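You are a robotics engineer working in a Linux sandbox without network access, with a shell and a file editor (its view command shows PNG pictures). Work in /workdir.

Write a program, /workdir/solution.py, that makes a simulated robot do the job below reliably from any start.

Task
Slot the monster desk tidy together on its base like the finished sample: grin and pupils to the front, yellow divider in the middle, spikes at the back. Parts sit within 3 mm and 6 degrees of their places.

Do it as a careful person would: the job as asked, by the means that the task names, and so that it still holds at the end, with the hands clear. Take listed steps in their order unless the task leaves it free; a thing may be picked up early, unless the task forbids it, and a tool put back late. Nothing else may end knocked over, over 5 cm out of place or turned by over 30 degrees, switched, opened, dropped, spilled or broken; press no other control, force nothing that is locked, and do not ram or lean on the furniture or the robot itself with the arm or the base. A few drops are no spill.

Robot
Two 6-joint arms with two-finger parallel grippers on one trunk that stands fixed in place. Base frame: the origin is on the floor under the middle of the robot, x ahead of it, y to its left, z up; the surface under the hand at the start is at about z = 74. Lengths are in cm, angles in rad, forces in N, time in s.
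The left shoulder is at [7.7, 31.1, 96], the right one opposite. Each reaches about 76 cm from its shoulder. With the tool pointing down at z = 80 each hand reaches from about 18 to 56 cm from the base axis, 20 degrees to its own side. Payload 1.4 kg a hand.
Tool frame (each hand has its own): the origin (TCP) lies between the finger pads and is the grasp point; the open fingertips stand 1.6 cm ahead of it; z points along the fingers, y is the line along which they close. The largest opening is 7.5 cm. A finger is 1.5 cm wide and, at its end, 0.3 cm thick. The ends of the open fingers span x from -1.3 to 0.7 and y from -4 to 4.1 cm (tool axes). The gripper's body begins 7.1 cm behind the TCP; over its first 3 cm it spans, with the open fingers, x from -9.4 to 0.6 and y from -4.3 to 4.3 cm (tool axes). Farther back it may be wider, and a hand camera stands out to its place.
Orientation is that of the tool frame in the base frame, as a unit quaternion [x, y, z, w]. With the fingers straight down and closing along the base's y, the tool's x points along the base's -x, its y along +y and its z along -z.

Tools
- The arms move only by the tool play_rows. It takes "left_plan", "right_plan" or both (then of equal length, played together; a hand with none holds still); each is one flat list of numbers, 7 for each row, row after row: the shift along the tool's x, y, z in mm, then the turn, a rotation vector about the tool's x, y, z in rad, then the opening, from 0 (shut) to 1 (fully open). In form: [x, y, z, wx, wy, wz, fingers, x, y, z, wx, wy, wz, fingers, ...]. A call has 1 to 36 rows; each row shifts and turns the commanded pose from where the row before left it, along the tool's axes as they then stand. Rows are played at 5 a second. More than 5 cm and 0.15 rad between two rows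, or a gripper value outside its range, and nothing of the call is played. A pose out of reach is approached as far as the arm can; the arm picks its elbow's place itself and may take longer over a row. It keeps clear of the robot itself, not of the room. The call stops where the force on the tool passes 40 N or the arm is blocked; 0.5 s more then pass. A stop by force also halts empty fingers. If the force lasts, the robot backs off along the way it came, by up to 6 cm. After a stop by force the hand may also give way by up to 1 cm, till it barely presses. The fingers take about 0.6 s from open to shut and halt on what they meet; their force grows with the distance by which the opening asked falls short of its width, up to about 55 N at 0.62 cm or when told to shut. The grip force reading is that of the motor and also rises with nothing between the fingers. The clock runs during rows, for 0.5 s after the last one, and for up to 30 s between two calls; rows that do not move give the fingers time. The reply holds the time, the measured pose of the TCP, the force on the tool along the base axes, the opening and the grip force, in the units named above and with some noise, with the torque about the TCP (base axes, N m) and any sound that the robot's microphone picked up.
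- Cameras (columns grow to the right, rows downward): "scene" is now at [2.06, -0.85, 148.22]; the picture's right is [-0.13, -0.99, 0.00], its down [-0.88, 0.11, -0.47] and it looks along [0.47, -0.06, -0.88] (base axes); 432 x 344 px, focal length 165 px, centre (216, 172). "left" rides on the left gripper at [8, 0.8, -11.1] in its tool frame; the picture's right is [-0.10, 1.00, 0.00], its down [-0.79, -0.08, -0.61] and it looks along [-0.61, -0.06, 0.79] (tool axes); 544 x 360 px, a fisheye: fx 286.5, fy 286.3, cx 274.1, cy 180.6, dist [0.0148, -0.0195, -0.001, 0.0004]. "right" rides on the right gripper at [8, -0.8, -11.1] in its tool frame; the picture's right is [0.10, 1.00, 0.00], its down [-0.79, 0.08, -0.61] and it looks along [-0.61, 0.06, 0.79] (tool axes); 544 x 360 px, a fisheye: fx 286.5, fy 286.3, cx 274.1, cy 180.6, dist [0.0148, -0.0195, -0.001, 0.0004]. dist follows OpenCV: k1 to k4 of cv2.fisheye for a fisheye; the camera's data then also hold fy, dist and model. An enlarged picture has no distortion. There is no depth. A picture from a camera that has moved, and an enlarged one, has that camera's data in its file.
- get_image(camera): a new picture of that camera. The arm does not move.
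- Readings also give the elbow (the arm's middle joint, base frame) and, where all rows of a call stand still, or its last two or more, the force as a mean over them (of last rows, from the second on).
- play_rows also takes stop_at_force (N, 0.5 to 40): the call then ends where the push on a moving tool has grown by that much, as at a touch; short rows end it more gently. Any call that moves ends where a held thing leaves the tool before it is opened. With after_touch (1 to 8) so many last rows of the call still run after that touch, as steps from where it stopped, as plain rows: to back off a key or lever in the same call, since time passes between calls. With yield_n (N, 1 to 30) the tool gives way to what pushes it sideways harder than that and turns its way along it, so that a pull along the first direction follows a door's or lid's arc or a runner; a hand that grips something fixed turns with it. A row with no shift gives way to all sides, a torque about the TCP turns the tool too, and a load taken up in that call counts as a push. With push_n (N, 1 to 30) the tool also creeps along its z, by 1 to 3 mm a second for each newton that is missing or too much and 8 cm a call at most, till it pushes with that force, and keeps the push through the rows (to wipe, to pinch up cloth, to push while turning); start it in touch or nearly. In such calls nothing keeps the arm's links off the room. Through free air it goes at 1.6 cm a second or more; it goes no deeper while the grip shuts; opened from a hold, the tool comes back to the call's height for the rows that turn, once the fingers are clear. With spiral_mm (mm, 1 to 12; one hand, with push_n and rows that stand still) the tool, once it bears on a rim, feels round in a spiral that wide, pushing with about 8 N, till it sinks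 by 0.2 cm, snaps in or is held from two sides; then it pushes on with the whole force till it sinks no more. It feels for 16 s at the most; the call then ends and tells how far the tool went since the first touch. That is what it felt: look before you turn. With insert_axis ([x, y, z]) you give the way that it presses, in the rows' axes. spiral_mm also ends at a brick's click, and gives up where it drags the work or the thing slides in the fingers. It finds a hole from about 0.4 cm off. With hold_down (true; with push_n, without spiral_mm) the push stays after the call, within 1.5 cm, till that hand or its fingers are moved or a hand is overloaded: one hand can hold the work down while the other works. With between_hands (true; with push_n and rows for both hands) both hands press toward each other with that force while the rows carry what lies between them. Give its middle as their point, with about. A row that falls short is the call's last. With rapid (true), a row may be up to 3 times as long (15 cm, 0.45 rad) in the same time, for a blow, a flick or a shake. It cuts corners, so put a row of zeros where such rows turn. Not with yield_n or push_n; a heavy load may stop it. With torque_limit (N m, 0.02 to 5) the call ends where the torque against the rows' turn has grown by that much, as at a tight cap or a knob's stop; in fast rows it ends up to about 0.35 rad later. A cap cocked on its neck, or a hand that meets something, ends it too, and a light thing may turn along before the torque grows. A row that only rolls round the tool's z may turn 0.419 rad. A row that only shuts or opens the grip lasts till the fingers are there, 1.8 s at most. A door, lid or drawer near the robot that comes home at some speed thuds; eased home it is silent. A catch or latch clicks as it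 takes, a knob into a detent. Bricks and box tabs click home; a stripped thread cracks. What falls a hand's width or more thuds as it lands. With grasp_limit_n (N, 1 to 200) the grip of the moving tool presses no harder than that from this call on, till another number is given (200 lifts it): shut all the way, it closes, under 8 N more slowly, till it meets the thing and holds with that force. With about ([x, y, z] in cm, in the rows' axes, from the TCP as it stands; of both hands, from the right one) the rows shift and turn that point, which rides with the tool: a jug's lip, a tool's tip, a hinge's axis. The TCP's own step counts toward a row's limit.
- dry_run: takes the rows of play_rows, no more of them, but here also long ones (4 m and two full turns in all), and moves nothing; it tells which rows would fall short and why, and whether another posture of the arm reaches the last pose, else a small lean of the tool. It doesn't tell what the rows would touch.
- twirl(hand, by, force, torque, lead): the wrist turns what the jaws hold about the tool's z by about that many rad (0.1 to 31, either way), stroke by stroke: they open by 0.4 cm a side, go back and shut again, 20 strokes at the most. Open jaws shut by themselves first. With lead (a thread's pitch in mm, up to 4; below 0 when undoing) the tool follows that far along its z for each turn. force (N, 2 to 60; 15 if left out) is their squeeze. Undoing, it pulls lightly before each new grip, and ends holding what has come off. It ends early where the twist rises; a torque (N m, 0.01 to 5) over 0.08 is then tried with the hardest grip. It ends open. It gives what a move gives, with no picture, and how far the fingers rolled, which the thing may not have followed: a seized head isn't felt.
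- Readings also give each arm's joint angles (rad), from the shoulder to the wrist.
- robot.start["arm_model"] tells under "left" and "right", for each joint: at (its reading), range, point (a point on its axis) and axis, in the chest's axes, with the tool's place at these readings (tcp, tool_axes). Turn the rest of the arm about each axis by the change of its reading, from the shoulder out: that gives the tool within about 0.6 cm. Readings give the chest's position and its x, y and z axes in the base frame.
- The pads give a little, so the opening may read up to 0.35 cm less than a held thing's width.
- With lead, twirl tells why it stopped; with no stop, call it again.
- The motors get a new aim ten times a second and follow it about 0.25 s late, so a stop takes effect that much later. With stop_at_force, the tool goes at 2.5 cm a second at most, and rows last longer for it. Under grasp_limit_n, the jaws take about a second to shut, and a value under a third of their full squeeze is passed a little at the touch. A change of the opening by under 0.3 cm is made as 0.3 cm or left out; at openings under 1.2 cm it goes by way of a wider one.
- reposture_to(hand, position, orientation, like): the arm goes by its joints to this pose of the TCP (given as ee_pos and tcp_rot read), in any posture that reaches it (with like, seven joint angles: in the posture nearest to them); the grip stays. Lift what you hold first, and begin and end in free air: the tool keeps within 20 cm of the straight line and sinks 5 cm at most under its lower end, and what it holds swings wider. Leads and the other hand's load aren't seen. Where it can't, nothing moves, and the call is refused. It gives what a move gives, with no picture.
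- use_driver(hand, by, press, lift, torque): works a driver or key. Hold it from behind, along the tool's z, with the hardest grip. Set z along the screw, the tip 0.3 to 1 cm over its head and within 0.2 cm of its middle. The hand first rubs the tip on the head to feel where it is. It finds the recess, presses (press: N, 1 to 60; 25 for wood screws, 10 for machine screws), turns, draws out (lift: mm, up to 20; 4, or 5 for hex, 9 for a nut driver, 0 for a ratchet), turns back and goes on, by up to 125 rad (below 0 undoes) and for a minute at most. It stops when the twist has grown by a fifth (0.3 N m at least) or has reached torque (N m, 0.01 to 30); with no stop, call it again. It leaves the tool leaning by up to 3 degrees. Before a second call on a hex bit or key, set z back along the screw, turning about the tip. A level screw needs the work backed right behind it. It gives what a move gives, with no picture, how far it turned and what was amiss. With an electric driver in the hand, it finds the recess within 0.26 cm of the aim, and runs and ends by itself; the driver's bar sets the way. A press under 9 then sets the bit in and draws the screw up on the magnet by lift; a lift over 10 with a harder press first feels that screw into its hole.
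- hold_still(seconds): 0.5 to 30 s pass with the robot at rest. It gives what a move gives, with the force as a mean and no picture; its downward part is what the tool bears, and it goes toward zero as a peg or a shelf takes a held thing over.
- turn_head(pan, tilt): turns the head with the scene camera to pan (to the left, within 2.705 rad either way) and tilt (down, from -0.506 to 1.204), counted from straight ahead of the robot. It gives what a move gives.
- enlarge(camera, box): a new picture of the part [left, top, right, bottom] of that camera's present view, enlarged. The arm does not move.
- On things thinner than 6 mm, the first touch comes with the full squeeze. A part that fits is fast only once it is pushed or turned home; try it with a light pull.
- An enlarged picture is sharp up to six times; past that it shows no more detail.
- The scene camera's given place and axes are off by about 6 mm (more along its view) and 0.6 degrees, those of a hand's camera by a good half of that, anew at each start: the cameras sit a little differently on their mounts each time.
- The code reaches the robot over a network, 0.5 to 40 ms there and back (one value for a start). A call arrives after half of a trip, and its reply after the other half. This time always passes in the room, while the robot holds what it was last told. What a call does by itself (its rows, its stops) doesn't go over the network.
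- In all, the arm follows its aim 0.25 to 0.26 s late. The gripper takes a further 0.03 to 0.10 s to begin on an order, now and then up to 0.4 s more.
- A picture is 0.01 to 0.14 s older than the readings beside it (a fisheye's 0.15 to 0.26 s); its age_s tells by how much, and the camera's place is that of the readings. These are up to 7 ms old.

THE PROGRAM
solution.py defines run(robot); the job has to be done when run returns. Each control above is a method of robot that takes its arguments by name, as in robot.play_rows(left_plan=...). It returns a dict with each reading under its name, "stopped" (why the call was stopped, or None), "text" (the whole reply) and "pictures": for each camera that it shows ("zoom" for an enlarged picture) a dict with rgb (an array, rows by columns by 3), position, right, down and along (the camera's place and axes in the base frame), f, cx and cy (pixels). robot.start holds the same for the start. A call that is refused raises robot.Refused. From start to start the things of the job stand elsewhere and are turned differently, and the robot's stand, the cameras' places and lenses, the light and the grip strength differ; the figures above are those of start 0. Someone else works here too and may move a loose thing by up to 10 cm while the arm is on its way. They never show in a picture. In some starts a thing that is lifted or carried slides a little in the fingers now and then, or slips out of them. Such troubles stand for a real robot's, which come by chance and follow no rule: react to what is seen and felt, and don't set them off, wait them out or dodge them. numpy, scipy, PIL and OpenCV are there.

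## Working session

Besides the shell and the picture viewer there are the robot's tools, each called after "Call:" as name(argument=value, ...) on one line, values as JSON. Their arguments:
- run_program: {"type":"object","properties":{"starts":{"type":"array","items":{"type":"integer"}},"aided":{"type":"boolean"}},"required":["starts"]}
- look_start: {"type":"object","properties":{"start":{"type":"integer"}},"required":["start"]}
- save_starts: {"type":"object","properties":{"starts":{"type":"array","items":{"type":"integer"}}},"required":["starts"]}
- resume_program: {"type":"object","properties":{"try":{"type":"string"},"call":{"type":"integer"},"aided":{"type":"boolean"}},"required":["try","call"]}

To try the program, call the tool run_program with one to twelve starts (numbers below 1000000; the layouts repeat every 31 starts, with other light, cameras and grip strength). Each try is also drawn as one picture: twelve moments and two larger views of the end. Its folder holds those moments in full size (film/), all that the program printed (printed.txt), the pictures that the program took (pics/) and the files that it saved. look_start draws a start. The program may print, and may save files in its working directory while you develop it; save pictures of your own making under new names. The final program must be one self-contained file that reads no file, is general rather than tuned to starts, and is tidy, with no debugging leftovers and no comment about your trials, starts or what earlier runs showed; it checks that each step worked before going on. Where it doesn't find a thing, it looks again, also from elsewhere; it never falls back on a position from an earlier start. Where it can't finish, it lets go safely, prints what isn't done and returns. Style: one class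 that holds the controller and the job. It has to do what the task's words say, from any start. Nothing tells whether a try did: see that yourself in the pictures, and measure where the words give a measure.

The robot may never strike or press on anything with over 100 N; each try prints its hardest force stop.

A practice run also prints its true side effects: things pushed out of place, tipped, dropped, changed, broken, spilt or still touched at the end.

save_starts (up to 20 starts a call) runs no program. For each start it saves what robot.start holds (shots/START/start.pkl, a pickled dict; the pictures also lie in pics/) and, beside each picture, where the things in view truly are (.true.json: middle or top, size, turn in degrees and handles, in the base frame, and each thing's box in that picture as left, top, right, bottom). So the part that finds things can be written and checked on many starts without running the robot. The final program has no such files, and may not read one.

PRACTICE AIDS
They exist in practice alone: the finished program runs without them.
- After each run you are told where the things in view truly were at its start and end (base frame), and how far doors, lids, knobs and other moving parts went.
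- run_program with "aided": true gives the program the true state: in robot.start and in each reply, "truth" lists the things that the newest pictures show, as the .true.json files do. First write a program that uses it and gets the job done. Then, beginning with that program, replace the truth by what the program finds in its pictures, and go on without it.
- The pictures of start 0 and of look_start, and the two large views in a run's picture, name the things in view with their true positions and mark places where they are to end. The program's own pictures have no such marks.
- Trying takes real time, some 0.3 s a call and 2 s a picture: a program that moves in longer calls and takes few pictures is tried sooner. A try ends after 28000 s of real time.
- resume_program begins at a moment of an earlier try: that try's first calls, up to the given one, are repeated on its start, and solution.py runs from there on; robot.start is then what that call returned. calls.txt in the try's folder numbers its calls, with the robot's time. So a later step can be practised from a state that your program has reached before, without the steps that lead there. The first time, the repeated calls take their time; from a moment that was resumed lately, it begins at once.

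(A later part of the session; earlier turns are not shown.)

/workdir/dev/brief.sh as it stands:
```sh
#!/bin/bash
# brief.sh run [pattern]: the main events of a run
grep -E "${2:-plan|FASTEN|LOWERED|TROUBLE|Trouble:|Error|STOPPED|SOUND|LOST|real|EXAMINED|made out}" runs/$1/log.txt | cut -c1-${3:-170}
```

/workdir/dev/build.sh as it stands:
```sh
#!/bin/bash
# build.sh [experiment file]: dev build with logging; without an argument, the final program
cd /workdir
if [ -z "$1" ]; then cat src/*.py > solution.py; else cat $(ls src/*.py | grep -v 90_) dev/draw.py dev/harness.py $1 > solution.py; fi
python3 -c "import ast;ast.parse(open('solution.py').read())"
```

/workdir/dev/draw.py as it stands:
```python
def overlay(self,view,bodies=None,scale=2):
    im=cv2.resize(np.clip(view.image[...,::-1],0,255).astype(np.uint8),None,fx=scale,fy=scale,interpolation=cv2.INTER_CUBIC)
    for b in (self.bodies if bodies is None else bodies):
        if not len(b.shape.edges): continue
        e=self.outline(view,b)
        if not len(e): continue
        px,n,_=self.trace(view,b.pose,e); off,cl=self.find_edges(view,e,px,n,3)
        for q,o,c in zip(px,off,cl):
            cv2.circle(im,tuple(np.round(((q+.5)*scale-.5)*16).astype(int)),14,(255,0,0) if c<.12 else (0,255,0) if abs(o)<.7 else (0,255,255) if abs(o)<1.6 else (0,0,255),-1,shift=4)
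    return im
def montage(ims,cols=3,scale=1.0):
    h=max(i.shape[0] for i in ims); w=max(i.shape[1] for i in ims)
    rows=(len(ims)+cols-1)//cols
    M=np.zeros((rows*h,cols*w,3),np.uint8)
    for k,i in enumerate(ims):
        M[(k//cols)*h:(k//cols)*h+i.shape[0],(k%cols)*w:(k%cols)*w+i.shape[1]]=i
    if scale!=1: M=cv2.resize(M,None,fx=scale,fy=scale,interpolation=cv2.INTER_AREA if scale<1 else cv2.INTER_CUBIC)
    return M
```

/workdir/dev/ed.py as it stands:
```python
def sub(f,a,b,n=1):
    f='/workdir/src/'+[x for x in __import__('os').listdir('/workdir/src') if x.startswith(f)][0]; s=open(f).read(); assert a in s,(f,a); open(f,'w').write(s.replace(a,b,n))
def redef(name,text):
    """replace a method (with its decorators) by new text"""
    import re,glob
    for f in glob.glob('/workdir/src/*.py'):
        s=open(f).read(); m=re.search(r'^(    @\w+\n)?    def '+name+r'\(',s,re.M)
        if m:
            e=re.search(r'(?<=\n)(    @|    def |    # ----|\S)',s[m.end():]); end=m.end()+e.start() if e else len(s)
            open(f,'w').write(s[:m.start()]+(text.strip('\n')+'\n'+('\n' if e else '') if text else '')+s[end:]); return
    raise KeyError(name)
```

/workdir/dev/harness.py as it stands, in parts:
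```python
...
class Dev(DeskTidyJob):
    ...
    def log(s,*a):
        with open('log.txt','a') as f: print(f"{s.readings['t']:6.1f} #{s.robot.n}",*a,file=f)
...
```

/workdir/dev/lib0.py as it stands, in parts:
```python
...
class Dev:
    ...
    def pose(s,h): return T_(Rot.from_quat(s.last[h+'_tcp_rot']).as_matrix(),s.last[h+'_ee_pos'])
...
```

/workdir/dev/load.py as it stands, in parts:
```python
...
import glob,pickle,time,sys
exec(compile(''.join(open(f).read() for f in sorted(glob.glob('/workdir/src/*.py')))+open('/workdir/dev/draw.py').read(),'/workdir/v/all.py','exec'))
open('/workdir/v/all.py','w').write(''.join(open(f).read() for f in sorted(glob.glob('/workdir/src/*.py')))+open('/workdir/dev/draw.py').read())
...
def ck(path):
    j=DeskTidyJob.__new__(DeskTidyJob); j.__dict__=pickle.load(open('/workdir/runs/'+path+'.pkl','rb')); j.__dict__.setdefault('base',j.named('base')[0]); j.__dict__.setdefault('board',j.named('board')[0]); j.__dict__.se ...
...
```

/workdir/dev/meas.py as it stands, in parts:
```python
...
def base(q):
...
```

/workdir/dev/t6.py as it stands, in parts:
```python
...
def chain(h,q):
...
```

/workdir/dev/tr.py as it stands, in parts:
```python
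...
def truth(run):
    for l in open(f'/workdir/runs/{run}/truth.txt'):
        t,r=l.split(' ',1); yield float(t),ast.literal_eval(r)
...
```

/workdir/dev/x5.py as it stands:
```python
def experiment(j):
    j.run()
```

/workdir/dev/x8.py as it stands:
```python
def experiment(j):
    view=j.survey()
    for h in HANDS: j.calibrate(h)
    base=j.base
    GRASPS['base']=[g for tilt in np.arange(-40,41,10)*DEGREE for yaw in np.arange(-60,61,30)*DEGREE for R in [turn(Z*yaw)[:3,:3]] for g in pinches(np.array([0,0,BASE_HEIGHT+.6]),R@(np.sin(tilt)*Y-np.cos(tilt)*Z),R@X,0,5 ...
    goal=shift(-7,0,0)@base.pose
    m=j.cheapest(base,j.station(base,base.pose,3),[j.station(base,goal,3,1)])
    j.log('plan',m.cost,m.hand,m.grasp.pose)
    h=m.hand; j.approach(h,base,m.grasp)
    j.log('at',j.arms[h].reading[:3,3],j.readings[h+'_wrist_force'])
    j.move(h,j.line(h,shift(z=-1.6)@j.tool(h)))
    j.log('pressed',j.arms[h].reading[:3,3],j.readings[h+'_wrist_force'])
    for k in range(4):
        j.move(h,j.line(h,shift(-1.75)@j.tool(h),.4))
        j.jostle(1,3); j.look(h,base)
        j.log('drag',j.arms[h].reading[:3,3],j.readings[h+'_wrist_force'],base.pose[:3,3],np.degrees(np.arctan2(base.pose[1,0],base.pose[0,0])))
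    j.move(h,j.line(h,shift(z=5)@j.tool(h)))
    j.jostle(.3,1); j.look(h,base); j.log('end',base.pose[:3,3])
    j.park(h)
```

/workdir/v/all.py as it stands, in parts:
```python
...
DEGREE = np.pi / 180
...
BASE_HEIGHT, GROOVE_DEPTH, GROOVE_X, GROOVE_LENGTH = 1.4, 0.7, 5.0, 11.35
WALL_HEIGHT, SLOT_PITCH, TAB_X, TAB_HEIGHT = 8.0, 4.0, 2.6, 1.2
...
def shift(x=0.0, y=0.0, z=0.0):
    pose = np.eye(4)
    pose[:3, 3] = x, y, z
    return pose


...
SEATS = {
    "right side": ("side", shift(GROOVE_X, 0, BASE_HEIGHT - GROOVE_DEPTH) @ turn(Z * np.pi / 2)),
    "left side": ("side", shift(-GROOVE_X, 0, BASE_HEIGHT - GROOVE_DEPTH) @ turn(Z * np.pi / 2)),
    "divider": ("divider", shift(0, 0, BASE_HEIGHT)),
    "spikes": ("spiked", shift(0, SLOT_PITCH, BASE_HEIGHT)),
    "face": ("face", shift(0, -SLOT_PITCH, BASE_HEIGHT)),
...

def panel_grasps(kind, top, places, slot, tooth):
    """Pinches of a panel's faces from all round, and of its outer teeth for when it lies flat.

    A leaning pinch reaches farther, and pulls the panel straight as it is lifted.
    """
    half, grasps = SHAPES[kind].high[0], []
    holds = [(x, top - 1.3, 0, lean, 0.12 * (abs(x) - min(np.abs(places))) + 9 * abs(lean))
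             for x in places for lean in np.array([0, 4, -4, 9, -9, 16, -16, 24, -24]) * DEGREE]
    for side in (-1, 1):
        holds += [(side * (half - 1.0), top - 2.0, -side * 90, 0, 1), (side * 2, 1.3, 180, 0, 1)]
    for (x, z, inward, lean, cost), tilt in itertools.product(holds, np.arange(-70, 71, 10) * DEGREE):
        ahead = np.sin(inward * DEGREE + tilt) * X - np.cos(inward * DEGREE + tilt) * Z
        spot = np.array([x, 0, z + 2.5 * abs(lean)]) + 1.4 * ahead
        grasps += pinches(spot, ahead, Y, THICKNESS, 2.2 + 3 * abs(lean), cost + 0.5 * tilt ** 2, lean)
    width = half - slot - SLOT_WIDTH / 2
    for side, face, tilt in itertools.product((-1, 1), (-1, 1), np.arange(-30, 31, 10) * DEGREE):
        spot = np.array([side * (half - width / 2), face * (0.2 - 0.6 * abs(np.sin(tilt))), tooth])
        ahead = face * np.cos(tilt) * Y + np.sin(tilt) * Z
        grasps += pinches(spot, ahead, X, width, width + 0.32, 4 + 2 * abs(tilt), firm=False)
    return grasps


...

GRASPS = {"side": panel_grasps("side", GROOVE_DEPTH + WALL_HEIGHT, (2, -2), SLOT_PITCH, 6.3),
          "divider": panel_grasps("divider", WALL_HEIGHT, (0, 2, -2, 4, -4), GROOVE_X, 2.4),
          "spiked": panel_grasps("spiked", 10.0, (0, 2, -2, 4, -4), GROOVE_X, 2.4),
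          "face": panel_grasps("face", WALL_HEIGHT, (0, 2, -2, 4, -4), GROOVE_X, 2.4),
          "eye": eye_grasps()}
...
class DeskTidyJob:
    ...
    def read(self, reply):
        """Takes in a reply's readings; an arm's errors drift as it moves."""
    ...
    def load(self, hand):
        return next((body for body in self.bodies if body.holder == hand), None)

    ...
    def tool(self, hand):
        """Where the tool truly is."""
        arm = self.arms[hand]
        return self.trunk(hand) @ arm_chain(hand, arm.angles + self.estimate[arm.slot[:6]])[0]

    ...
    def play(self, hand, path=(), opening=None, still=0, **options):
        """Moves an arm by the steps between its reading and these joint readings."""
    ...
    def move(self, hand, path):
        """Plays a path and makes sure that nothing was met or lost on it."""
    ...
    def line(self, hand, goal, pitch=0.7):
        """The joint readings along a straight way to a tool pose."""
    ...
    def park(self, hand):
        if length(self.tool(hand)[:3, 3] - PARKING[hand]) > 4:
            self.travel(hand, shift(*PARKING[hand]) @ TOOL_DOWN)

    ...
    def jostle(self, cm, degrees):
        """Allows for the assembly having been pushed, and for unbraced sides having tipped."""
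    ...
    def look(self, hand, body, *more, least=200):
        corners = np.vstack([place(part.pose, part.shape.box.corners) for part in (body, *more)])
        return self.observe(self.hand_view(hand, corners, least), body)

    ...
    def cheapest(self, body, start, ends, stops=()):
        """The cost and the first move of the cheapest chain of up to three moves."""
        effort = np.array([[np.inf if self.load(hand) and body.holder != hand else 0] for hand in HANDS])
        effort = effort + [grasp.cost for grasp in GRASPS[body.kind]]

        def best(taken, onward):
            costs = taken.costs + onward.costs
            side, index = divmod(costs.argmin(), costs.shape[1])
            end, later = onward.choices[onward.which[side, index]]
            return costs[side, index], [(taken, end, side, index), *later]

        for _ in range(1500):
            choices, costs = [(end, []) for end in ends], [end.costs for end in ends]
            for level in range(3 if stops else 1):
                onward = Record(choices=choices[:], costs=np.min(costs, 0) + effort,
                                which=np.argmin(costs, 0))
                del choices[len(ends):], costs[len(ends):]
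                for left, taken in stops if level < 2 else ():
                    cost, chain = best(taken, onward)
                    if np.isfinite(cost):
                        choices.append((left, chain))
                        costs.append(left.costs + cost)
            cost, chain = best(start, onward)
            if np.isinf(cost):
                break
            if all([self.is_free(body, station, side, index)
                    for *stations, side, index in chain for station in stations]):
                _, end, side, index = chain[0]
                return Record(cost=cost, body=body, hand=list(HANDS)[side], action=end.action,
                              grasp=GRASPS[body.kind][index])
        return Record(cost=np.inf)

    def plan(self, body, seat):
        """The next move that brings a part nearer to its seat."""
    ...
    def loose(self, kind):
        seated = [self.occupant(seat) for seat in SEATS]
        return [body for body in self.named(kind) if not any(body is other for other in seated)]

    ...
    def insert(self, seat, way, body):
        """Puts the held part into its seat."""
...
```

View /workdir/runs/026_start15/film.png

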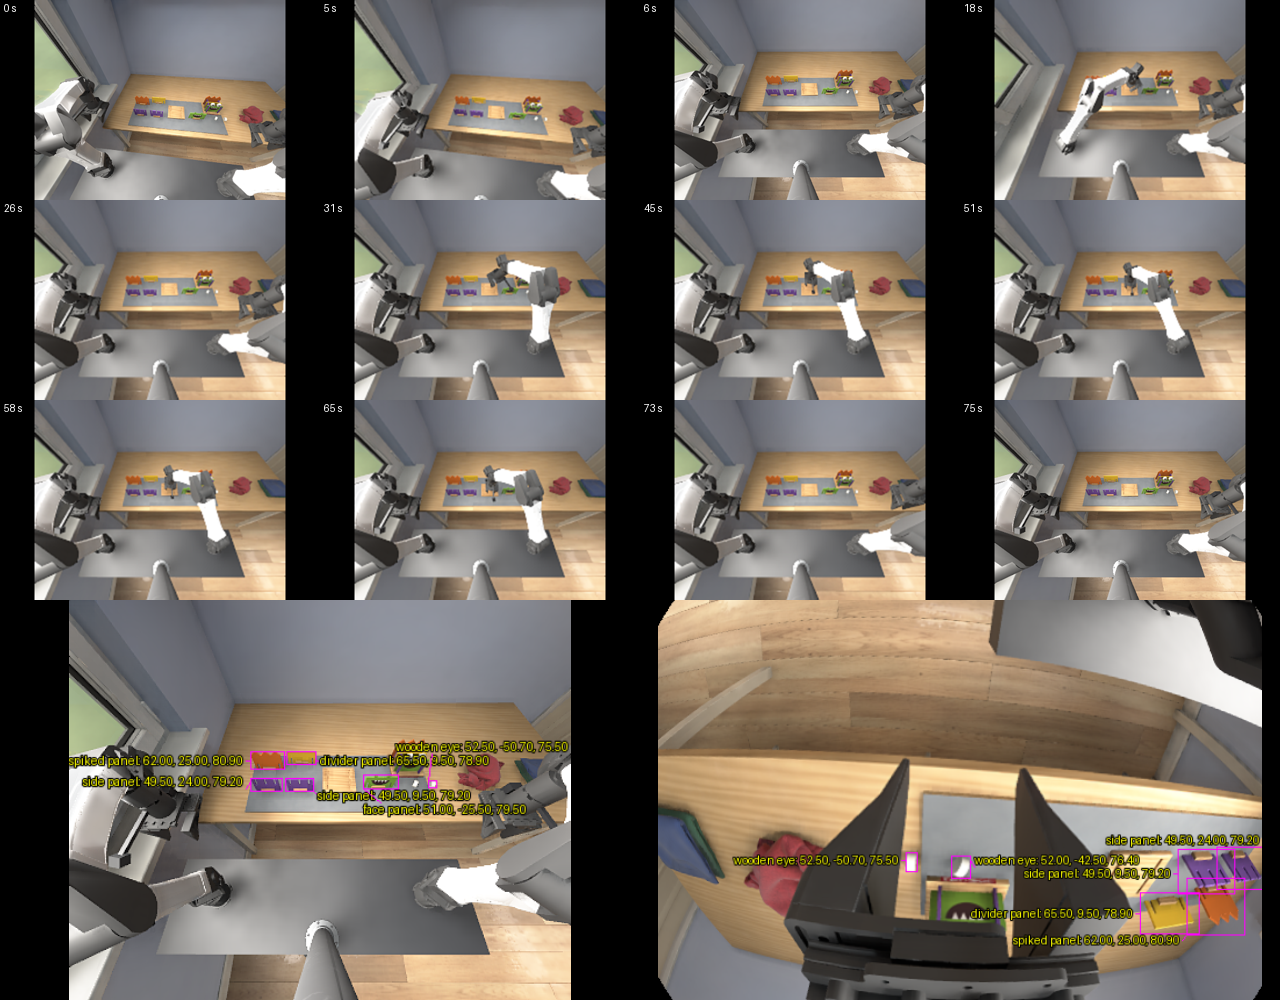

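```bash
cd /workdir && python3 - <<'EOF'
s=open('dev/x8.py').read()
s=s.replace("j.move(h,j.line(h,shift(-1.75)@j.tool(h),.4))","j.play(h,j.line(h,shift(-2)@j.tool(h),.4),push_n=[8,12,16,20][k],insert_axis=(j.arms[h].reading[:3,:3].T@-Z).tolist()) if 0 else j.play(h,j.line(h,shift(-2)@j.tool(h),.4),push_n=[8,12,16,20][k])")
s=s.replace("shift(z=-1.6)","shift(z=-1.0)")
open('dev/x8.py','w').write(s)
EOF
dev/build.sh dev/x8.py
```

```text
(no output)
```

Call:
run_program(starts=[15], aided=true)

```text
start 15: the program ran to its end; ended at 67 s after 36 calls; force stops 0; side effects: dt base is still touched; picture: runs/027_start15/film.png
truly, at the start (base frame, cm): side panel middle [49.5, 9.5, 79.2], turned -90.0 degrees; side panel middle [49.5, 24.0, 79.2], turned -90.0 degrees; spiked panel middle [62.0, 25.0, 80.9], turned -90.0 degrees; divider panel middle [65.5, 9.5, 78.9], turned -90.0 degrees; face panel middle [51.0, -25.5, 79.5], turned -90.0 degrees; wooden eye middle [52.5, -50.7, 75.5], turned -4.0 degrees; wooden eye middle [52.0, -42.5, 76.4], turned 149.0 degrees; finished desk tidy middle [63.3, -40.5, 81.6], turned -90.0 degrees
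truly, at the end (base frame, cm): side panel middle [49.5, 9.5, 79.2], turned -90.0 degrees; side panel middle [49.5, 24.0, 79.2], turned -90.0 degrees; spiked panel middle [62.0, 25.0, 80.9], turned -90.0 degrees; divider panel middle [65.5, 9.5, 78.9], turned -90.0 degrees; face panel middle [51.0, -25.5, 79.5], turned -90.0 degrees; wooden eye middle [52.5, -50.7, 75.5], turned -4.0 degrees; wooden eye middle [52.0, -42.5, 76.4], turned 149.0 degrees; desk tidy base middle [55.2, -8.1, 75.6], turned -90.0 degrees; desk tidy project board middle [54.5, -8.0, 75.4], turned -90.0 degrees; finished desk tidy middle [63.3, -40.5, 81.6], turned -90.0 degrees
EXC ~~~~~^^^^^^^^^^^^^^^^^^^^^^^^^^^^^^^^^^
  File "solution.py", line 1102, in move
    raise Trouble(f"the {hand} hand was stopped on its way")
<run_path>.Trouble: the right hand was stopped on its way
```

```bash
cd /workdir && tail -14 runs/027_start15/log.txt | cut -c1-200
```

```text
  63.9 #35     look 9 right cam 0.6mm 0.14d div:74/0.91 bas*:446/0.97 d[ 0.1  0.2 -0.  -0.  -0.   0. ] 
  63.9 #35 drag [54.72 -7.64 77.7 ] [-1.1, -0.9, 16.2] [56.   -8.22 74.89] -90.37263235492604
  66.6 #36 Traceback (most recent call last):
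  File "solution.py", line 1889, in run
    try: experiment(j)
         ~~~~~~~~~~^^^
  File "solution.py", line 1909, in experiment
    j.move(h,j.line(h,shift(z=5)@j.tool(h)))
    ~~~~~~^^^^^^^^^^^^^^^^^^^^^^^^^^^^^^^^^^
  File "solution.py", line 1102, in move
    raise Trouble(f"the {hand} hand was stopped on its way")
<run_path>.Trouble: the right hand was stopped on its way

  66.6 #36 real 34 cpu 12
```

```bash
cd /workdir && grep -E "drag|pressed|at \[" runs/027_start15/log.txt | cut -c1-200; grep -o "'name': '[a-z ]*'" runs/027_start15/truth.txt | sort | uniq -c; python3 - <<'EOF'
import json,glob
for f in glob.glob('/workdir/shots/15/pics/*scene*.true.json'):
    print(open(f).read()[:1500])
EOF
```

```text
  54.7 #26 at [55.11 -8.05 78.32] [-1.9, -0.5, -0.2]
  55.8 #27 pressed [55.3  -8.   78.02] [-1.1, -0.2, 1.5]
  57.5 #29 drag [55.09 -7.83 78.01] [0.2, 0.5, 6.1] [55.99 -8.18 74.89] -90.15633956254213
  59.6 #31 drag [54.91 -7.71 77.89] [1.1, 0.3, 9.4] [55.99 -8.18 74.89] -90.27106123071665
  61.7 #33 drag [54.8  -7.67 77.8 ] [-0.3, -0.7, 13.0] [55.98 -8.21 74.89] -90.37538409535755
  63.9 #35 drag [54.72 -7.64 77.7 ] [-1.1, -0.9, 16.2] [56.   -8.22 74.89] -90.37263235492604
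     23 'name': 'desk tidy base'
     23 'name': 'desk tidy project board'
     37 'name': 'divider panel'
     37 'name': 'face panel'
     25 'name': 'finished desk tidy'
     74 'name': 'side panel'
     37 'name': 'spiked panel'
     74 'name': 'wooden eye'
{"time_s": 0.0, "things": [{"name": "side panel", "centre": [49.5, 9.5, 79.2], "size": [11.2, 0.6, 8.7], "yaw": -90.0, "tilt": 0, "foot_top_z": [74.9, 83.6], "box": [199, 189, 221, 201]}, {"name": "side panel", "centre": [49.5, 24.0, 79.2], "size": [11.2, 0.6, 8.7], "yaw": -90.0, "tilt": 0, "foot_top_z": [74.9, 83.6], "box": [170, 187, 194, 199]}, {"name": "spiked panel", "centre": [62.0, 25.0, 80.9], "size": [13.2, 0.6, 12.0], "yaw": -90.0, "tilt": 0, "foot_top_z": [74.9, 86.9], "box": [173, 165, 198, 181]}, {"name": "divider panel", "centre": [65.5, 9.5, 78.9], "size": [13.2, 0.6, 8.0], "yaw": -90.0, "tilt": 0, "foot_top_z": [74.9, 82.9], "box": [202, 167, 226, 178]}, {"name": "face panel", "centre": [51.0, -25.5, 79.5], "size": [13.2, 0.6, 9.2], "yaw": -90.0, "tilt": 0, "foot_top_z": [74.9, 84.1], "box": [265, 193, 296, 205]}, {"name": "wooden eye", "centre": [52.5, -50.7, 75.5], "size": [3.4, 1.6, 3.0], "yaw": -4.0, "tilt": 0, "foot_top_z": [74.0, 77.0], "box": [325, 202, 331, 209]}, {"name": "wooden eye", "centre": [52.0, -42.5, 76.4], "size": [3.4, 1.6, 3.0], "yaw": 149.0, "tilt": 0, "foot_top_z": [74.9, 77.9]}, {"name": "finished desk tidy", "centre": [63.3, -40.5, 81.6], "size": [15.0, 13.6, 13.4], "yaw": -90.0, "tilt": 0, "foot_top_z": [74.9, 88.3], "box": [287, 165, 325, 198]}]}
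```

```bash
cd /workdir && python3 - <<'EOF'
s=open('dev/x8.py').read()
a=s.index("    j.move(h,j.line(h,shift(z=-1.0)")
s=s[:a]+'''    for k in range(4):
        j.play(h,j.line(h,shift(z=-1.3)@j.tool(h)),still=1)
        j.log('pressed',j.arms[h].reading[:3,3],j.readings[h+'_wrist_force'])
        j.play(h,j.line(h,shift(-2.2)@j.tool(h),.4),still=1)
        j.jostle(1,3); j.look(h,base)
        j.log('drag',j.arms[h].reading[:3,3],j.readings[h+'_wrist_force'],base.pose[:3,3],np.degrees(np.arctan2(base.pose[1,0],base.pose[0,0])))
    j.play(h,j.line(h,shift(z=10)@j.tool(h)))
    j.jostle(.3,1); j.look(h,base); j.log('end',base.pose[:3,3],j.arms[h].reading[:3,3])
    j.park(h)
'''
open('dev/x8.py','w').write(s)
EOF
dev/build.sh dev/x8.py
```

```text
(no output)
```

Call:
run_program(starts=[15], aided=true)

```text
start 15: the program ran to its end; ended at 85 s after 44 calls; force stops 0; side effects: none; picture: runs/028_start15/film.png
truly, at the start (base frame, cm): side panel middle [49.5, 9.5, 79.2], turned -90.0 degrees; side panel middle [49.5, 24.0, 79.2], turned -90.0 degrees; spiked panel middle [62.0, 25.0, 80.9], turned -90.0 degrees; divider panel middle [65.5, 9.5, 78.9], turned -90.0 degrees; face panel middle [51.0, -25.5, 79.5], turned -90.0 degrees; wooden eye middle [52.5, -50.7, 75.5], turned -4.0 degrees; wooden eye middle [52.0, -42.5, 76.4], turned 149.0 degrees; finished desk tidy middle [63.3, -40.5, 81.6], turned -90.0 degrees
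truly, at the end (base frame, cm): side panel middle [49.5, 9.5, 79.2], turned -90.0 degrees; side panel middle [49.5, 24.0, 79.2], turned -90.0 degrees; spiked panel middle [62.0, 25.0, 80.9], turned -90.0 degrees; divider panel middle [65.5, 9.5, 78.9], turned -90.0 degrees; face panel middle [51.0, -25.5, 79.5], turned -90.0 degrees; wooden eye middle [52.5, -50.7, 75.5], turned -4.0 degrees; wooden eye middle [52.0, -42.5, 76.4], turned 149.0 degrees
```

```bash
cd /workdir && grep -E "drag|pressed|at \[|end" runs/028_start15/log.txt | cut -c1-200
```

```text
  58.2 #28 at [55.2  -7.82 78.12] [4.2, 2.2, 0.5]
  59.3 #29 pressed [55.27 -8.   77.99] [0.3, -0.4, 6.9]
  61.2 #31 drag [54.69 -7.82 78.04] [2.4, 0.9, 2.7] [56.3  -7.82 74.89] -89.96395212807641
  62.8 #32 pressed [54.69 -7.79 77.92] [1.6, -0.6, 8.1]
  64.7 #34 drag [53.79 -7.67 77.99] [4.0, 1.6, 3.2] [56.12 -7.86 74.89] -90.42193697074819
  66.2 #35 pressed [53.79 -7.7  77.85] [1.2, 0.0, 10.0]
  68.1 #37 drag [52.76 -7.57 77.92] [4.2, 0.8, 8.3] [55.97 -7.96 74.89] -90.46294672678366
  69.6 #38 pressed [52.72 -7.54 77.78] [1.0, -0.8, 12.6]
  71.5 #40 drag [51.7  -7.38 77.81] [3.6, -0.2, 7.0] [56.05 -7.86 74.89] -90.5404388947751
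  75.5 #42 end [55.39 -8.4  74.89] [48.   -8.19 82.89]
```

```bash
cd /workdir && python3 - <<'EOF'
import glob
for r in ['026_start15','028_start15']+[p.split('/')[1] for p in sorted(glob.glob('runs/023_*'))]:
    last=None; out=[]
    for l in open(f'runs/{r}/truth.txt'):
        t,x=l.split(' ',1)
        for th in eval(x):
            if th['name']=='desk tidy base':
                k=(tuple(th['centre']),th['yaw'])
                if k!=last: out.append(k); last=k
    print(r,out[0] if out else None,len(out),out[-1] if out else None)
EOF
ls runs/028_start15/pics | tail -12
```

```text
026_start15 ((55.5, -8.0, 75.6), -90.0) 5 ((54.7, -8.1, 75.6), -90.0)
028_start15 ((55.5, -8.0, 75.6), -90.0) 5 ((54.2, -8.3, 75.6), -91.0)
023_start33 ((45.5, -3.0, 75.6), -90.0) 1 ((45.5, -3.0, 75.6), -90.0)
023_start36 ((45.5, -8.0, 75.6), -90.0) 3 ((45.5, -8.0, 75.6), -90.0)
023_start37 ((50.5, 2.0, 75.6), -90.0) 8 ((50.9, 1.6, 75.6), -90.0)
023_start40 ((45.5, -3.0, 75.6), -90.0) 9 ((45.6, -3.1, 75.6), -90.0)
023_start41 ((50.5, -3.0, 75.6), -90.0) 4 ((51.2, -2.6, 75.6), -90.0)
023_start42 ((45.5, -8.0, 75.6), -90.0) 2 ((45.6, -8.1, 75.6), -90.0)
023_start44 ((50.5, 12.0, 75.6), -90.0) 1 ((50.5, 12.0, 75.6), -90.0)
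023_start47 ((50.5, -8.0, 75.6), -90.0) 3 ((50.6, -8.1, 75.6), -90.0)
023_start48 ((50.5, 7.0, 75.6), -90.0) 3 ((50.6, 7.0, 75.6), -90.0)
023_start49 ((45.5, -3.0, 75.6), -90.0) 2 ((45.7, -3.0, 75.6), -90.0)
023_start50 ((45.5, 2.0, 75.6), -90.0) 2 ((45.8, 2.0, 75.6), -90.0)
023_start51 ((50.5, -3.0, 75.6), -90.0) 5 ((50.9, -2.9, 75.6), -90.0)
031_zoom.json
031_zoom.png
038_zoom.json
038_zoom.png
042_zoom.json
042_zoom.png
046_zoom.json
046_zoom.png
049_zoom.json
049_zoom.png
052_zoom.json
052_zoom.png
```

```bash
cd /workdir && python3 - <<'EOF'
import sys; sys.path.insert(0,'/workdir/dev')
from ed import *
sub('10','def panel_grasps(kind, top, places, slot, tooth):','def panel_grasps(kind, top, places, flank, slot, tooth):')
sub('10','(side * (half - 1.0), top - 2.0, -side * 90, 0, 1)','(side * (half - 1.0), flank, -side * 90, 0, 1)')
sub('10','(2, -2), SLOT_PITCH, 6.3)','(2, -2), 3.0, SLOT_PITCH, 6.3)')
sub('10','"divider", WALL_HEIGHT, (0, 2, -2, 4, -4), GROOVE_X','"divider", WALL_HEIGHT, (0, 2, -2, 4, -4), 6.0, GROOVE_X')
sub('10','"face", WALL_HEIGHT, (0, 2, -2, 4, -4), GROOVE_X','"face", WALL_HEIGHT, (0, 2, -2, 4, -4), 6.0, GROOVE_X')
sub('10','10.0, (0, 2, -2, 4, -4), GROOVE_X','10.0, (0, 2, -2, 4, -4), 10.1, GROOVE_X')
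sub('60','''            for level in range(3 if stops else 1):''','''            for level in range(4 if stops else 1):''')
sub('60','stops if level < 2 else ()','stops if level < 3 else ()')
sub('60','chain of up to three moves','chain of up to four moves')
sub('60','''                _, end, side, index = chain[0]
''','''                _, end, side, index = chain[0]; self.chain=chain
''')
EOF
cat > dev/t30.py <<'EOF'
exec(open('/workdir/dev/load.py').read())
def show(j,b,seat):
    t=time.process_time(); m=j.plan(b,seat); G=GRASPS[b.kind]
    print(seat,b.pose[:3,3],f"{m.cost:.2f}",f"cpu {time.process_time()-t:.1f}")
    if np.isfinite(m.cost):
        for a,e,s,i in j.chain: print('    ',s,G[i].pose[:3,2:].T.ravel(),round(G[i].lean/DEGREE),round(a.costs[s,i],2),round(e.costs[s,i],2))
for p in ('018_start15/ck192','023_start47/ck177'):
    j=ck(p)
    for seat in ('divider','spikes'):
        for b in j.loose(SEATS[seat][0]): show(j,b,seat)
EOF
python3 dev/t30.py
```

```text
divider [65.86  9.04 74.78] 16.67 cpu 10.1
     0 [-0.34  0.   -0.94 -1.93  0.    7.94] -24 1.15 2.54
     1 [0.  0.  1.  2.  0.  1.1] 0 0.0 2.5
     0 [ 0.98  0.   -0.17 -5.8   0.    6.03] 0 0.0 3.31
     1 [-0.87  0.   -0.5   0.17  0.    6.8 ] 0 0.0 0.54
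spikes [62.48 24.73 74.95] 10.10 cpu 2.1
     0 [ 0.   0.  -1.   0.   0.   9.6] 16 0.09 2.5
     1 [ 0.17  0.    0.98 -2.03  0.    1.1 ] 0 0.0 2.5
     0 [ 0.98  0.   -0.17 -5.8   0.   10.13] 0 0.0 0.47
spikes [57.51 23.56 74.95] 5.15 cpu 1.5
     0 [-0.34  0.   -0.94  2.07  0.    9.06] -4 0.59 2.5
     1 [ 0.87  0.   -0.5  -5.77  0.   10.2 ] 0 0.0 0.0
```

```bash
cd /workdir && python3 - <<'EOF'
import sys; sys.path.insert(0,'/workdir/dev')
from ed import *
sub('60','; self.chain=chain','')
EOF
dev/build.sh dev/x5.py
```

```text
(no output)
```

Call:
run_program(starts=[15,22,16,10], aided=true)

```text
start 15: the program ran to its end; ended at 1127 s after 737 calls; force stops 0; side effects: none; picture: runs/029_start15/film.png
truly, at the start (base frame, cm): side panel middle [49.5, 9.5, 79.2], turned -90.0 degrees; side panel middle [49.5, 24.0, 79.2], turned -90.0 degrees; spiked panel middle [62.0, 25.0, 80.9], turned -90.0 degrees; divider panel middle [65.5, 9.5, 78.9], turned -90.0 degrees; face panel middle [51.0, -25.5, 79.5], turned -90.0 degrees; wooden eye middle [52.5, -50.7, 75.5], turned -4.0 degrees; wooden eye middle [52.0, -42.5, 76.4], turned 149.0 degrees; finished desk tidy middle [63.3, -40.5, 81.6], turned -90.0 degrees
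truly, at the end (base frame, cm): side panel middle [57.2, -13.0, 79.9], turned 180.0 degrees; side panel middle [57.2, -3.0, 79.9], turned 0.0 degrees; spiked panel middle [61.8, 25.4, 80.9], turned -90.0 degrees; divider panel middle [57.2, -8.0, 80.3], turned 90.0 degrees; face panel middle [51.1, -25.4, 79.5], turned -90.0 degrees; wooden eye middle [52.5, -50.7, 75.5], turned -4.0 degrees; wooden eye middle [50.5, -34.0, 76.4], turned -138.0 degrees
Setback: the spiked sticks.
Setback: the spiked sticks.
Setback: the left hand cannot get at the spiked.
Setback: the spiked sticks.
Setback: the spiked sticks.
Setback: the spiked sticks.
Setback: the spiked sticks.
Setback: the spiked sticks.
Setback: the spiked sticks.
Setback: the spiked sticks.
Setback: the spiked sticks.
Setback: the spiked sticks.
Not done: spikes, face, left eye, right eye.

start 22: the program ran to its end; ended at 281 s after 236 calls; force stops 0; side effects: none; picture: runs/029_start22/film.png
truly, at the start (base frame, cm): side panel middle [49.5, 14.5, 79.2], turned -90.0 degrees; side panel middle [49.5, 29.0, 79.2], turned -90.0 degrees; spiked panel middle [62.0, 30.0, 80.9], turned -90.0 degrees; divider panel middle [65.5, 14.5, 78.9], turned -90.0 degrees; face panel middle [51.0, -20.5, 79.5], turned -90.0 degrees; wooden eye middle [38.8, -1.0, 76.4], turned 139.0 degrees; wooden eye middle [45.7, -13.9, 76.4], turned 171.0 degrees; finished desk tidy middle [63.3, -35.5, 81.6], turned -90.0 degrees; red jumper middle [58.3, -69.9, 76.7], its own corners (two of the hem, then the upper outer ends) [[59.2, -60.6, 74.5], [63.6, -81.1, 74.2], [57.3, -72.0, 74.1], [56.1, -70.7, 74.1]], the middle of its top edge [65.5, -72.3, 74.2], 15% lying open
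truly, at the end (base frame, cm): side panel middle [56.0, -7.6, 79.9], turned 179.0 degrees; side panel middle [56.1, 2.4, 79.9], turned -1.0 degrees; spiked panel middle [62.0, 30.0, 80.9], turned -90.0 degrees; divider panel middle [65.5, 14.5, 78.9], turned -90.0 degrees; face panel middle [51.0, -20.5, 79.5], turned -90.0 degrees; wooden eye middle [38.8, -1.0, 76.4], turned 139.0 degrees; wooden eye middle [45.7, -13.9, 76.4], turned 171.0 degrees
Setback: no divider can be brought to its place.
Setback: no divider can be brought to its place.
Setback: no divider can be brought to its place.
Setback: no divider can be brought to its place.
Setback: no divider can be brought to its place.
Setback: no divider can be brought to its place.
Setback: no divider can be brought to its place.
Setback: no divider can be brought to its place.
Setback: no divider can be brought to its place.
Setback: no divider can be brought to its place.
Setback: no divider can be brought to its place.
Setback: no divider can be brought to its place.
Not done: divider, spikes, face, left eye, right eye.

start 16: the program ran to its end; ended at 636 s after 431 calls; force stops 0; side effects: none; picture: runs/029_start16/film.png
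truly, at the start (base frame, cm): side panel middle [44.5, 9.5, 79.2], turned -90.0 degrees; side panel middle [44.5, 24.0, 79.2], turned -90.0 degrees; spiked panel middle [57.0, 25.0, 80.9], turned -90.0 degrees; divider panel middle [60.5, 9.5, 78.9], turned -90.0 degrees; face panel middle [46.0, -25.5, 79.5], turned -90.0 degrees; wooden eye middle [39.7, -15.2, 76.4], turned 98.0 degrees; wooden eye middle [41.1, -51.0, 75.5], turned 114.0 degrees; desk tidy base middle [50.5, -8.0, 75.6], turned -90.0 degrees; desk tidy project board middle [49.5, -8.0, 75.4], turned -90.0 degrees; finished desk tidy middle [58.3, -40.5, 81.6], turned -90.0 degrees
truly, at the end (base frame, cm): side panel middle [50.7, -13.0, 79.9], turned -179.0 degrees; side panel middle [50.6, -3.0, 79.9], turned 1.0 degrees; spiked panel middle [54.7, -7.9, 82.3], turned -90.0 degrees; divider panel middle [50.6, -7.9, 80.3], turned -90.0 degrees; face panel middle [46.6, -8.0, 80.9], turned -90.0 degrees; wooden eye middle [46.7, -10.7, 85.8], turned -90.0 degrees; wooden eye middle [46.7, -5.4, 85.8], turned -88.0 degrees
The desk tidy is complete.

start 10: the program ran to its end; ended at 604 s after 481 calls; force stops 0; side effects: none; picture: runs/029_start10/film.png
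truly, at the start (base frame, cm): side panel middle [44.5, 14.5, 79.2], turned -90.0 degrees; side panel middle [44.5, 29.0, 79.2], turned -90.0 degrees; spiked panel middle [57.0, 30.0, 80.9], turned -90.0 degrees; divider panel middle [60.5, 14.5, 78.9], turned -90.0 degrees; face panel middle [46.0, -20.5, 79.5], turned -90.0 degrees; wooden eye middle [61.2, -9.5, 76.4], turned 130.0 degrees; wooden eye middle [48.6, -43.8, 76.4], turned 110.0 degrees; desk tidy base middle [50.5, -3.0, 75.6], turned -90.0 degrees; desk tidy project board middle [49.5, -3.0, 75.4], turned -90.0 degrees; finished desk tidy middle [58.3, -35.5, 81.6], turned -90.0 degrees
truly, at the end (base frame, cm): side panel middle [51.0, -8.1, 79.9], turned -180.0 degrees; side panel middle [51.0, 1.9, 79.9], turned -180.0 degrees; spiked panel middle [55.0, -3.0, 82.3], turned 90.0 degrees; divider panel middle [51.0, -3.1, 80.3], turned -90.0 degrees; face panel middle [47.0, -3.1, 80.9], turned -90.0 degrees; wooden eye middle [61.2, -9.5, 76.4], turned 130.0 degrees; wooden eye middle [47.0, -0.4, 85.8], turned -90.0 degrees
Setback: no eye can be brought to its place.
Setback: no eye can be brought to its place.
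Setback: no eye can be brought to its place.
Setback: no eye can be brought to its place.
Setback: no eye can be brought to its place.
Setback: no eye can be brought to its place.
Setback: no eye can be brought to its place.
Setback: no eye can be brought to its place.
Setback: no eye can be brought to its place.
Setback: no eye can be brought to its place.
Setback: no eye can be brought to its place.
Setback: no eye can be brought to its place.
Not done: right eye.
```

```bash
cd /workdir && dev/brief.sh 029_start15 "plan|TAKEN|TROUBLE|FASTEN|LOWERED|EXAM" | head -42; echo; dev/brief.sh 029_start10 "plan eye|made out|EXAM|TROUBLE" | head -12; echo; dev/brief.sh 029_start16 "plan|TAKEN|TROUBLE|FASTEN|LOWERED|EXAM|real"
```

```text
  54.7 #21 EXAMINED eye [ 52.4 -43.1  76.4] z [-0.   -0.01  1.  ] y [0.52 0.85 0.01] FORGOTTEN
  67.3 #25 EXAMINED eye [ 52.9 -51.4  75.4] z [0.01 0.01 1.  ] y [ 0.08  1.   -0.01] 
  74.5 #27 plan side None [50.3  9.1 74.9] 0.36 right [-0.64  0.   -0.77  2.13  0.    7.55] w 0.6 lean 0 insert cpu 0.1
  74.5 #27 plan side None [50.4 23.7 74.9] 4.43 left [-0.34  0.   -0.94  2.07  0.    7.59] w 0.6 lean 0 hand_over cpu 1.0
  95.5 #38 TAKEN right 0.53 36.0 rise 2.41
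 132.8 #70 LOWERED 6.4mm
 156.2 #105 LOWERED 5.4mm
 171.1 #128 LOWERED 4.8mm
 185.7 #153 LOWERED 0.4mm
 190.3 #158 FASTEN side [-0.6  0.1  0.4 -0.2  0.  -0.6]
 190.3 #158 plan side None [50.2 23.6 74.9] 0.24 left [ 0.64  0.   -0.77 -2.13  0.    7.55] w 0.6 lean 0 insert cpu 0.0
 216.7 #171 TAKEN left 0.52 35.8 rise 2.30
 245.0 #197 LOWERED 5.4mm
 264.8 #232 LOWERED 4.2mm
 285.2 #270 LOWERED -0.1mm
 290.1 #275 FASTEN side [ 0.7  0.1  0.3 -0.3  0.1  0.1]
 290.1 #275 plan divider None [65.9  9.  74.8] 17.53 left [ 0.34  0.   -0.94 -2.07  0.    7.94] w 0.6 lean 24 hand_over cpu 4.3
 321.9 #288 TAKEN left 0.52 34.4 rise 2.14
 347.3 #303 TAKEN right 0.53 35.3 rise -0.15
 347.3 #303 plan divider right [44.9  1.9 92.9] 9.52 right [-1.   0.   0.   5.8  0.   6. ] w 0.6 lean 0 hand_over cpu 2.5
 381.2 #319 TAKEN left 0.52 35.9 rise -0.31
 381.2 #319 plan divider left [45.6  9.  97.8] 6.16 left [ 0.   0.   1.  -2.   0.   1.1] w 0.6 lean 0 hand_over cpu 2.1
 427.7 #338 TAKEN right 0.52 35.7 rise -0.08
 427.7 #338 plan divider right [ 36.9   3.4 104.2] 3.23 right [ 0.87  0.   -0.5   1.83  0.    6.97] w 0.6 lean 4 insert cpu 0.0
 473.9 #392 LOWERED 0.8mm
 479.1 #397 FASTEN divider [ 0.8 -1.   0.5  0.1  0.2 -0.1]
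 479.1 #397 plan spiked None [62.6 24.6 75. ] 10.79 left [ 0.   0.  -1.   0.   0.   9.6] w 0.6 lean 16 hand_over cpu 1.1
 532.4 #419 EXAMINED spiked [62.6 24.6 81. ] z [-0. -0.  1.] y [ 1.   -0.01  0.  ] 
 532.4 #419 TROUBLE the spiked sticks
 550.6 #432 EXAMINED divider [57.6 -8.7 80.3] z [-0.01 -0.05  1.  ] y [-1.    0.   -0.01] 
 550.6 #432 plan spiked None [62.6 24.6 75. ] 10.95 left [ 0.   0.  -1.   0.   0.   9.6] w 0.6 lean 16 hand_over cpu 1.1
 589.8 #451 EXAMINED spiked [62.2 24.5 81. ] z [-0.09 -0.    1.  ] y [ 1.   -0.01  0.09] 
 589.8 #451 TROUBLE the spiked sticks
 596.1 #460 plan spiked None [62.8 24.6 75. ] 10.42 left [ 0.17  0.   -0.98 -0.03  0.    9.29] w 0.6 lean 9 hand_over cpu 1.1
 618.2 #472 TROUBLE the left hand cannot get at the spiked
 631.6 #483 plan spiked None [62.7 24.6 75.1] 10.56 left [ 0.17  0.   -0.98 -0.03  0.    9.29] w 0.6 lean 9 hand_over cpu 0.9
 677.3 #503 EXAMINED spiked [62.3 24.6 80.9] z [-0.08 -0.    1.  ] y [ 1.   -0.01  0.08] 
 677.3 #503 TROUBLE the spiked sticks
 687.9 #513 plan spiked None [62.8 24.8 75. ] 11.69 left [ 0.34  0.   -0.94 -2.07  0.    9.28] w 0.6 lean 9 hand_over cpu 1.2
 735.0 #532 EXAMINED spiked [62.2 24.8 80.9] z [-0.09 -0.    1.  ] y [ 1.   -0.    0.09] 
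 735.0 #532 TROUBLE the spiked sticks
 743.3 #541 plan spiked None [62.8 24.7 74.9] 10.46 left [ 0.5   0.   -0.87 -0.1   0.    9.27] w 0.6 lean 9 hand_over cpu 1.3

  43.6 #18 made out eye 5 (array([ 48.2, -44.5,  74.9]), np.float64(1.0)) cpu 1.7
  49.1 #20 EXAMINED eye [ 48.1 -44.5  76.4] z [-0.02 -0.    1.  ] y [-0.95 -0.32 -0.02] 
  60.3 #23 made out eye 8 (array([ 61.3, -10.2,  74.9]), np.float64(0.97)) cpu 1.0
  71.0 #26 EXAMINED eye [ 61.3 -10.2  76.5] z [-0.01 -0.02  1.  ] y [-0.76 -0.65 -0.03] 
 457.8 #345 plan eye None [ 48.2 -44.4  74.9] 0.22 right [-0.38  0.   -0.92  0.34  0.    2.13] w 1.6 lean 0 insert cpu 0.1
 457.8 #345 plan eye None [ 61.3 -10.2  75. ] inf cpu 2.5
 539.2 #390 plan eye None [ 61.3 -10.2  75. ] inf cpu 1.9
 539.2 #390 TROUBLE no eye can be brought to its place
 566.6 #401 plan eye None [ 61.3 -10.2  75. ] inf cpu 1.9
 566.6 #401 TROUBLE no eye can be brought to its place
 570.3 #409 plan eye None [ 61.3 -10.2  75. ] inf cpu 2.0
 570.3 #409 TROUBLE no eye can be brought to its place

  49.4 #20 EXAMINED eye [ 40.9 -51.5  75.5] z [-0.03 -0.02  1.  ] y [-0.92 -0.4  -0.03] 
  65.1 #25 EXAMINED eye [ 39.8 -15.6  76.5] z [-0.01  0.    1.  ] y [-0.99 -0.13 -0.01] 
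  65.1 #25 plan side None [44.8  9.1 74.9] 0.14 right [-0.5   0.   -0.87  2.1   0.    7.57] w 0.6 lean 0 insert cpu 0.1
  65.1 #25 plan side None [44.9 23.7 74.9] 0.38 left [ 0.77  0.   -0.64 -2.15  0.    7.53] w 0.6 lean 0 insert cpu 0.1
  84.7 #35 TAKEN right 0.53 39.0 rise 2.04
 113.8 #65 LOWERED -0.6mm
 119.2 #70 FASTEN side [-0.   0.6  0.  -0.2 -0.1  0.3]
 119.2 #70 plan side None [44.9 23.8 74.9] 0.14 left [ 0.5   0.   -0.87 -2.1   0.    7.57] w 0.6 lean 0 insert cpu 0.1
 142.6 #80 TAKEN left 0.51 52.0 rise 2.39
 173.2 #106 LOWERED 0.1mm
 178.7 #111 FASTEN side [ 0.1  1.4 -0.   0.3 -0.2 -0. ]
 178.7 #111 plan divider None [60.6  8.9 74.8] 3.96 left [ 0.87  0.   -0.5  -0.17  0.    6.97] w 0.6 lean 4 insert cpu 0.7
 216.2 #127 TAKEN left 0.51 52.4 rise 2.17
 263.9 #173 LOWERED 0.6mm
 269.2 #178 FASTEN divider [-0.3 -0.3  0.7  0.4 -0.4 -0.6]
 269.2 #178 plan spiked None [57.5 24.7 74.9] 5.05 left [ 0.34  0.   -0.94 -2.07  0.    9.06] w 0.6 lean 4 hand_over cpu 0.9
 312.2 #195 TAKEN left 0.53 52.1 rise 2.28
 342.6 #212 TAKEN right 0.54 49.7 rise 0.01
 342.6 #212 plan spiked right [ 52.1   2.3 101.7] 1.14 right [-0.87  0.   -0.5   5.77  0.   10.2 ] w 0.6 lean 0 insert cpu 0.0
 395.3 #264 LOWERED 1.4mm
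 400.4 #269 FASTEN spiked [-0.5 -0.8  0.8 -0.3 -0.1 -0.1]
 400.4 #269 plan face None [ 46.2 -26.   74.9] 0.06 right [-0.34  0.   -0.94  0.07  0.    6.89] w 0.6 lean 0 insert cpu 0.0
 424.1 #279 TAKEN right 0.51 52.8 rise 2.29
 464.1 #322 LOWERED 0.2mm
 469.8 #327 FASTEN face [ 0.3 -0.9  0.1  0.  -0.1 -0.3]
 469.8 #327 plan eye None [ 41.  -51.5  74.1] 0.06 right [-0.26  0.   -0.97  0.23  0.    2.17] w 1.6 lean 0 insert cpu 0.1
 469.8 #327 plan eye None [ 40.  -15.6  74.9] 0.48 right [-0.13  0.   -0.99  0.12  0.    2.19] w 1.6 lean 0 insert cpu 0.0
 506.8 #339 TAKEN right 1.55 32.3 rise 2.62
 541.8 #371 LOWERED 1.0mm
 547.2 #376 FASTEN eye [-0.4  1.2  0.3  1.  -0.3 -0.2]
 547.2 #376 plan eye None [ 40.  -15.6  74.9] 0.14 right [-0.13  0.   -0.99  0.12  0.    2.19] w 1.6 lean 0 insert cpu 0.0
 574.9 #388 TAKEN right 1.55 36.4 rise 2.52
 605.3 #419 LOWERED 1.2mm
 610.9 #424 FASTEN eye [ 0.3 -0.3  0.8  0.5  0.2 -0.2]
 636.4 #431 real 481 cpu 88
```

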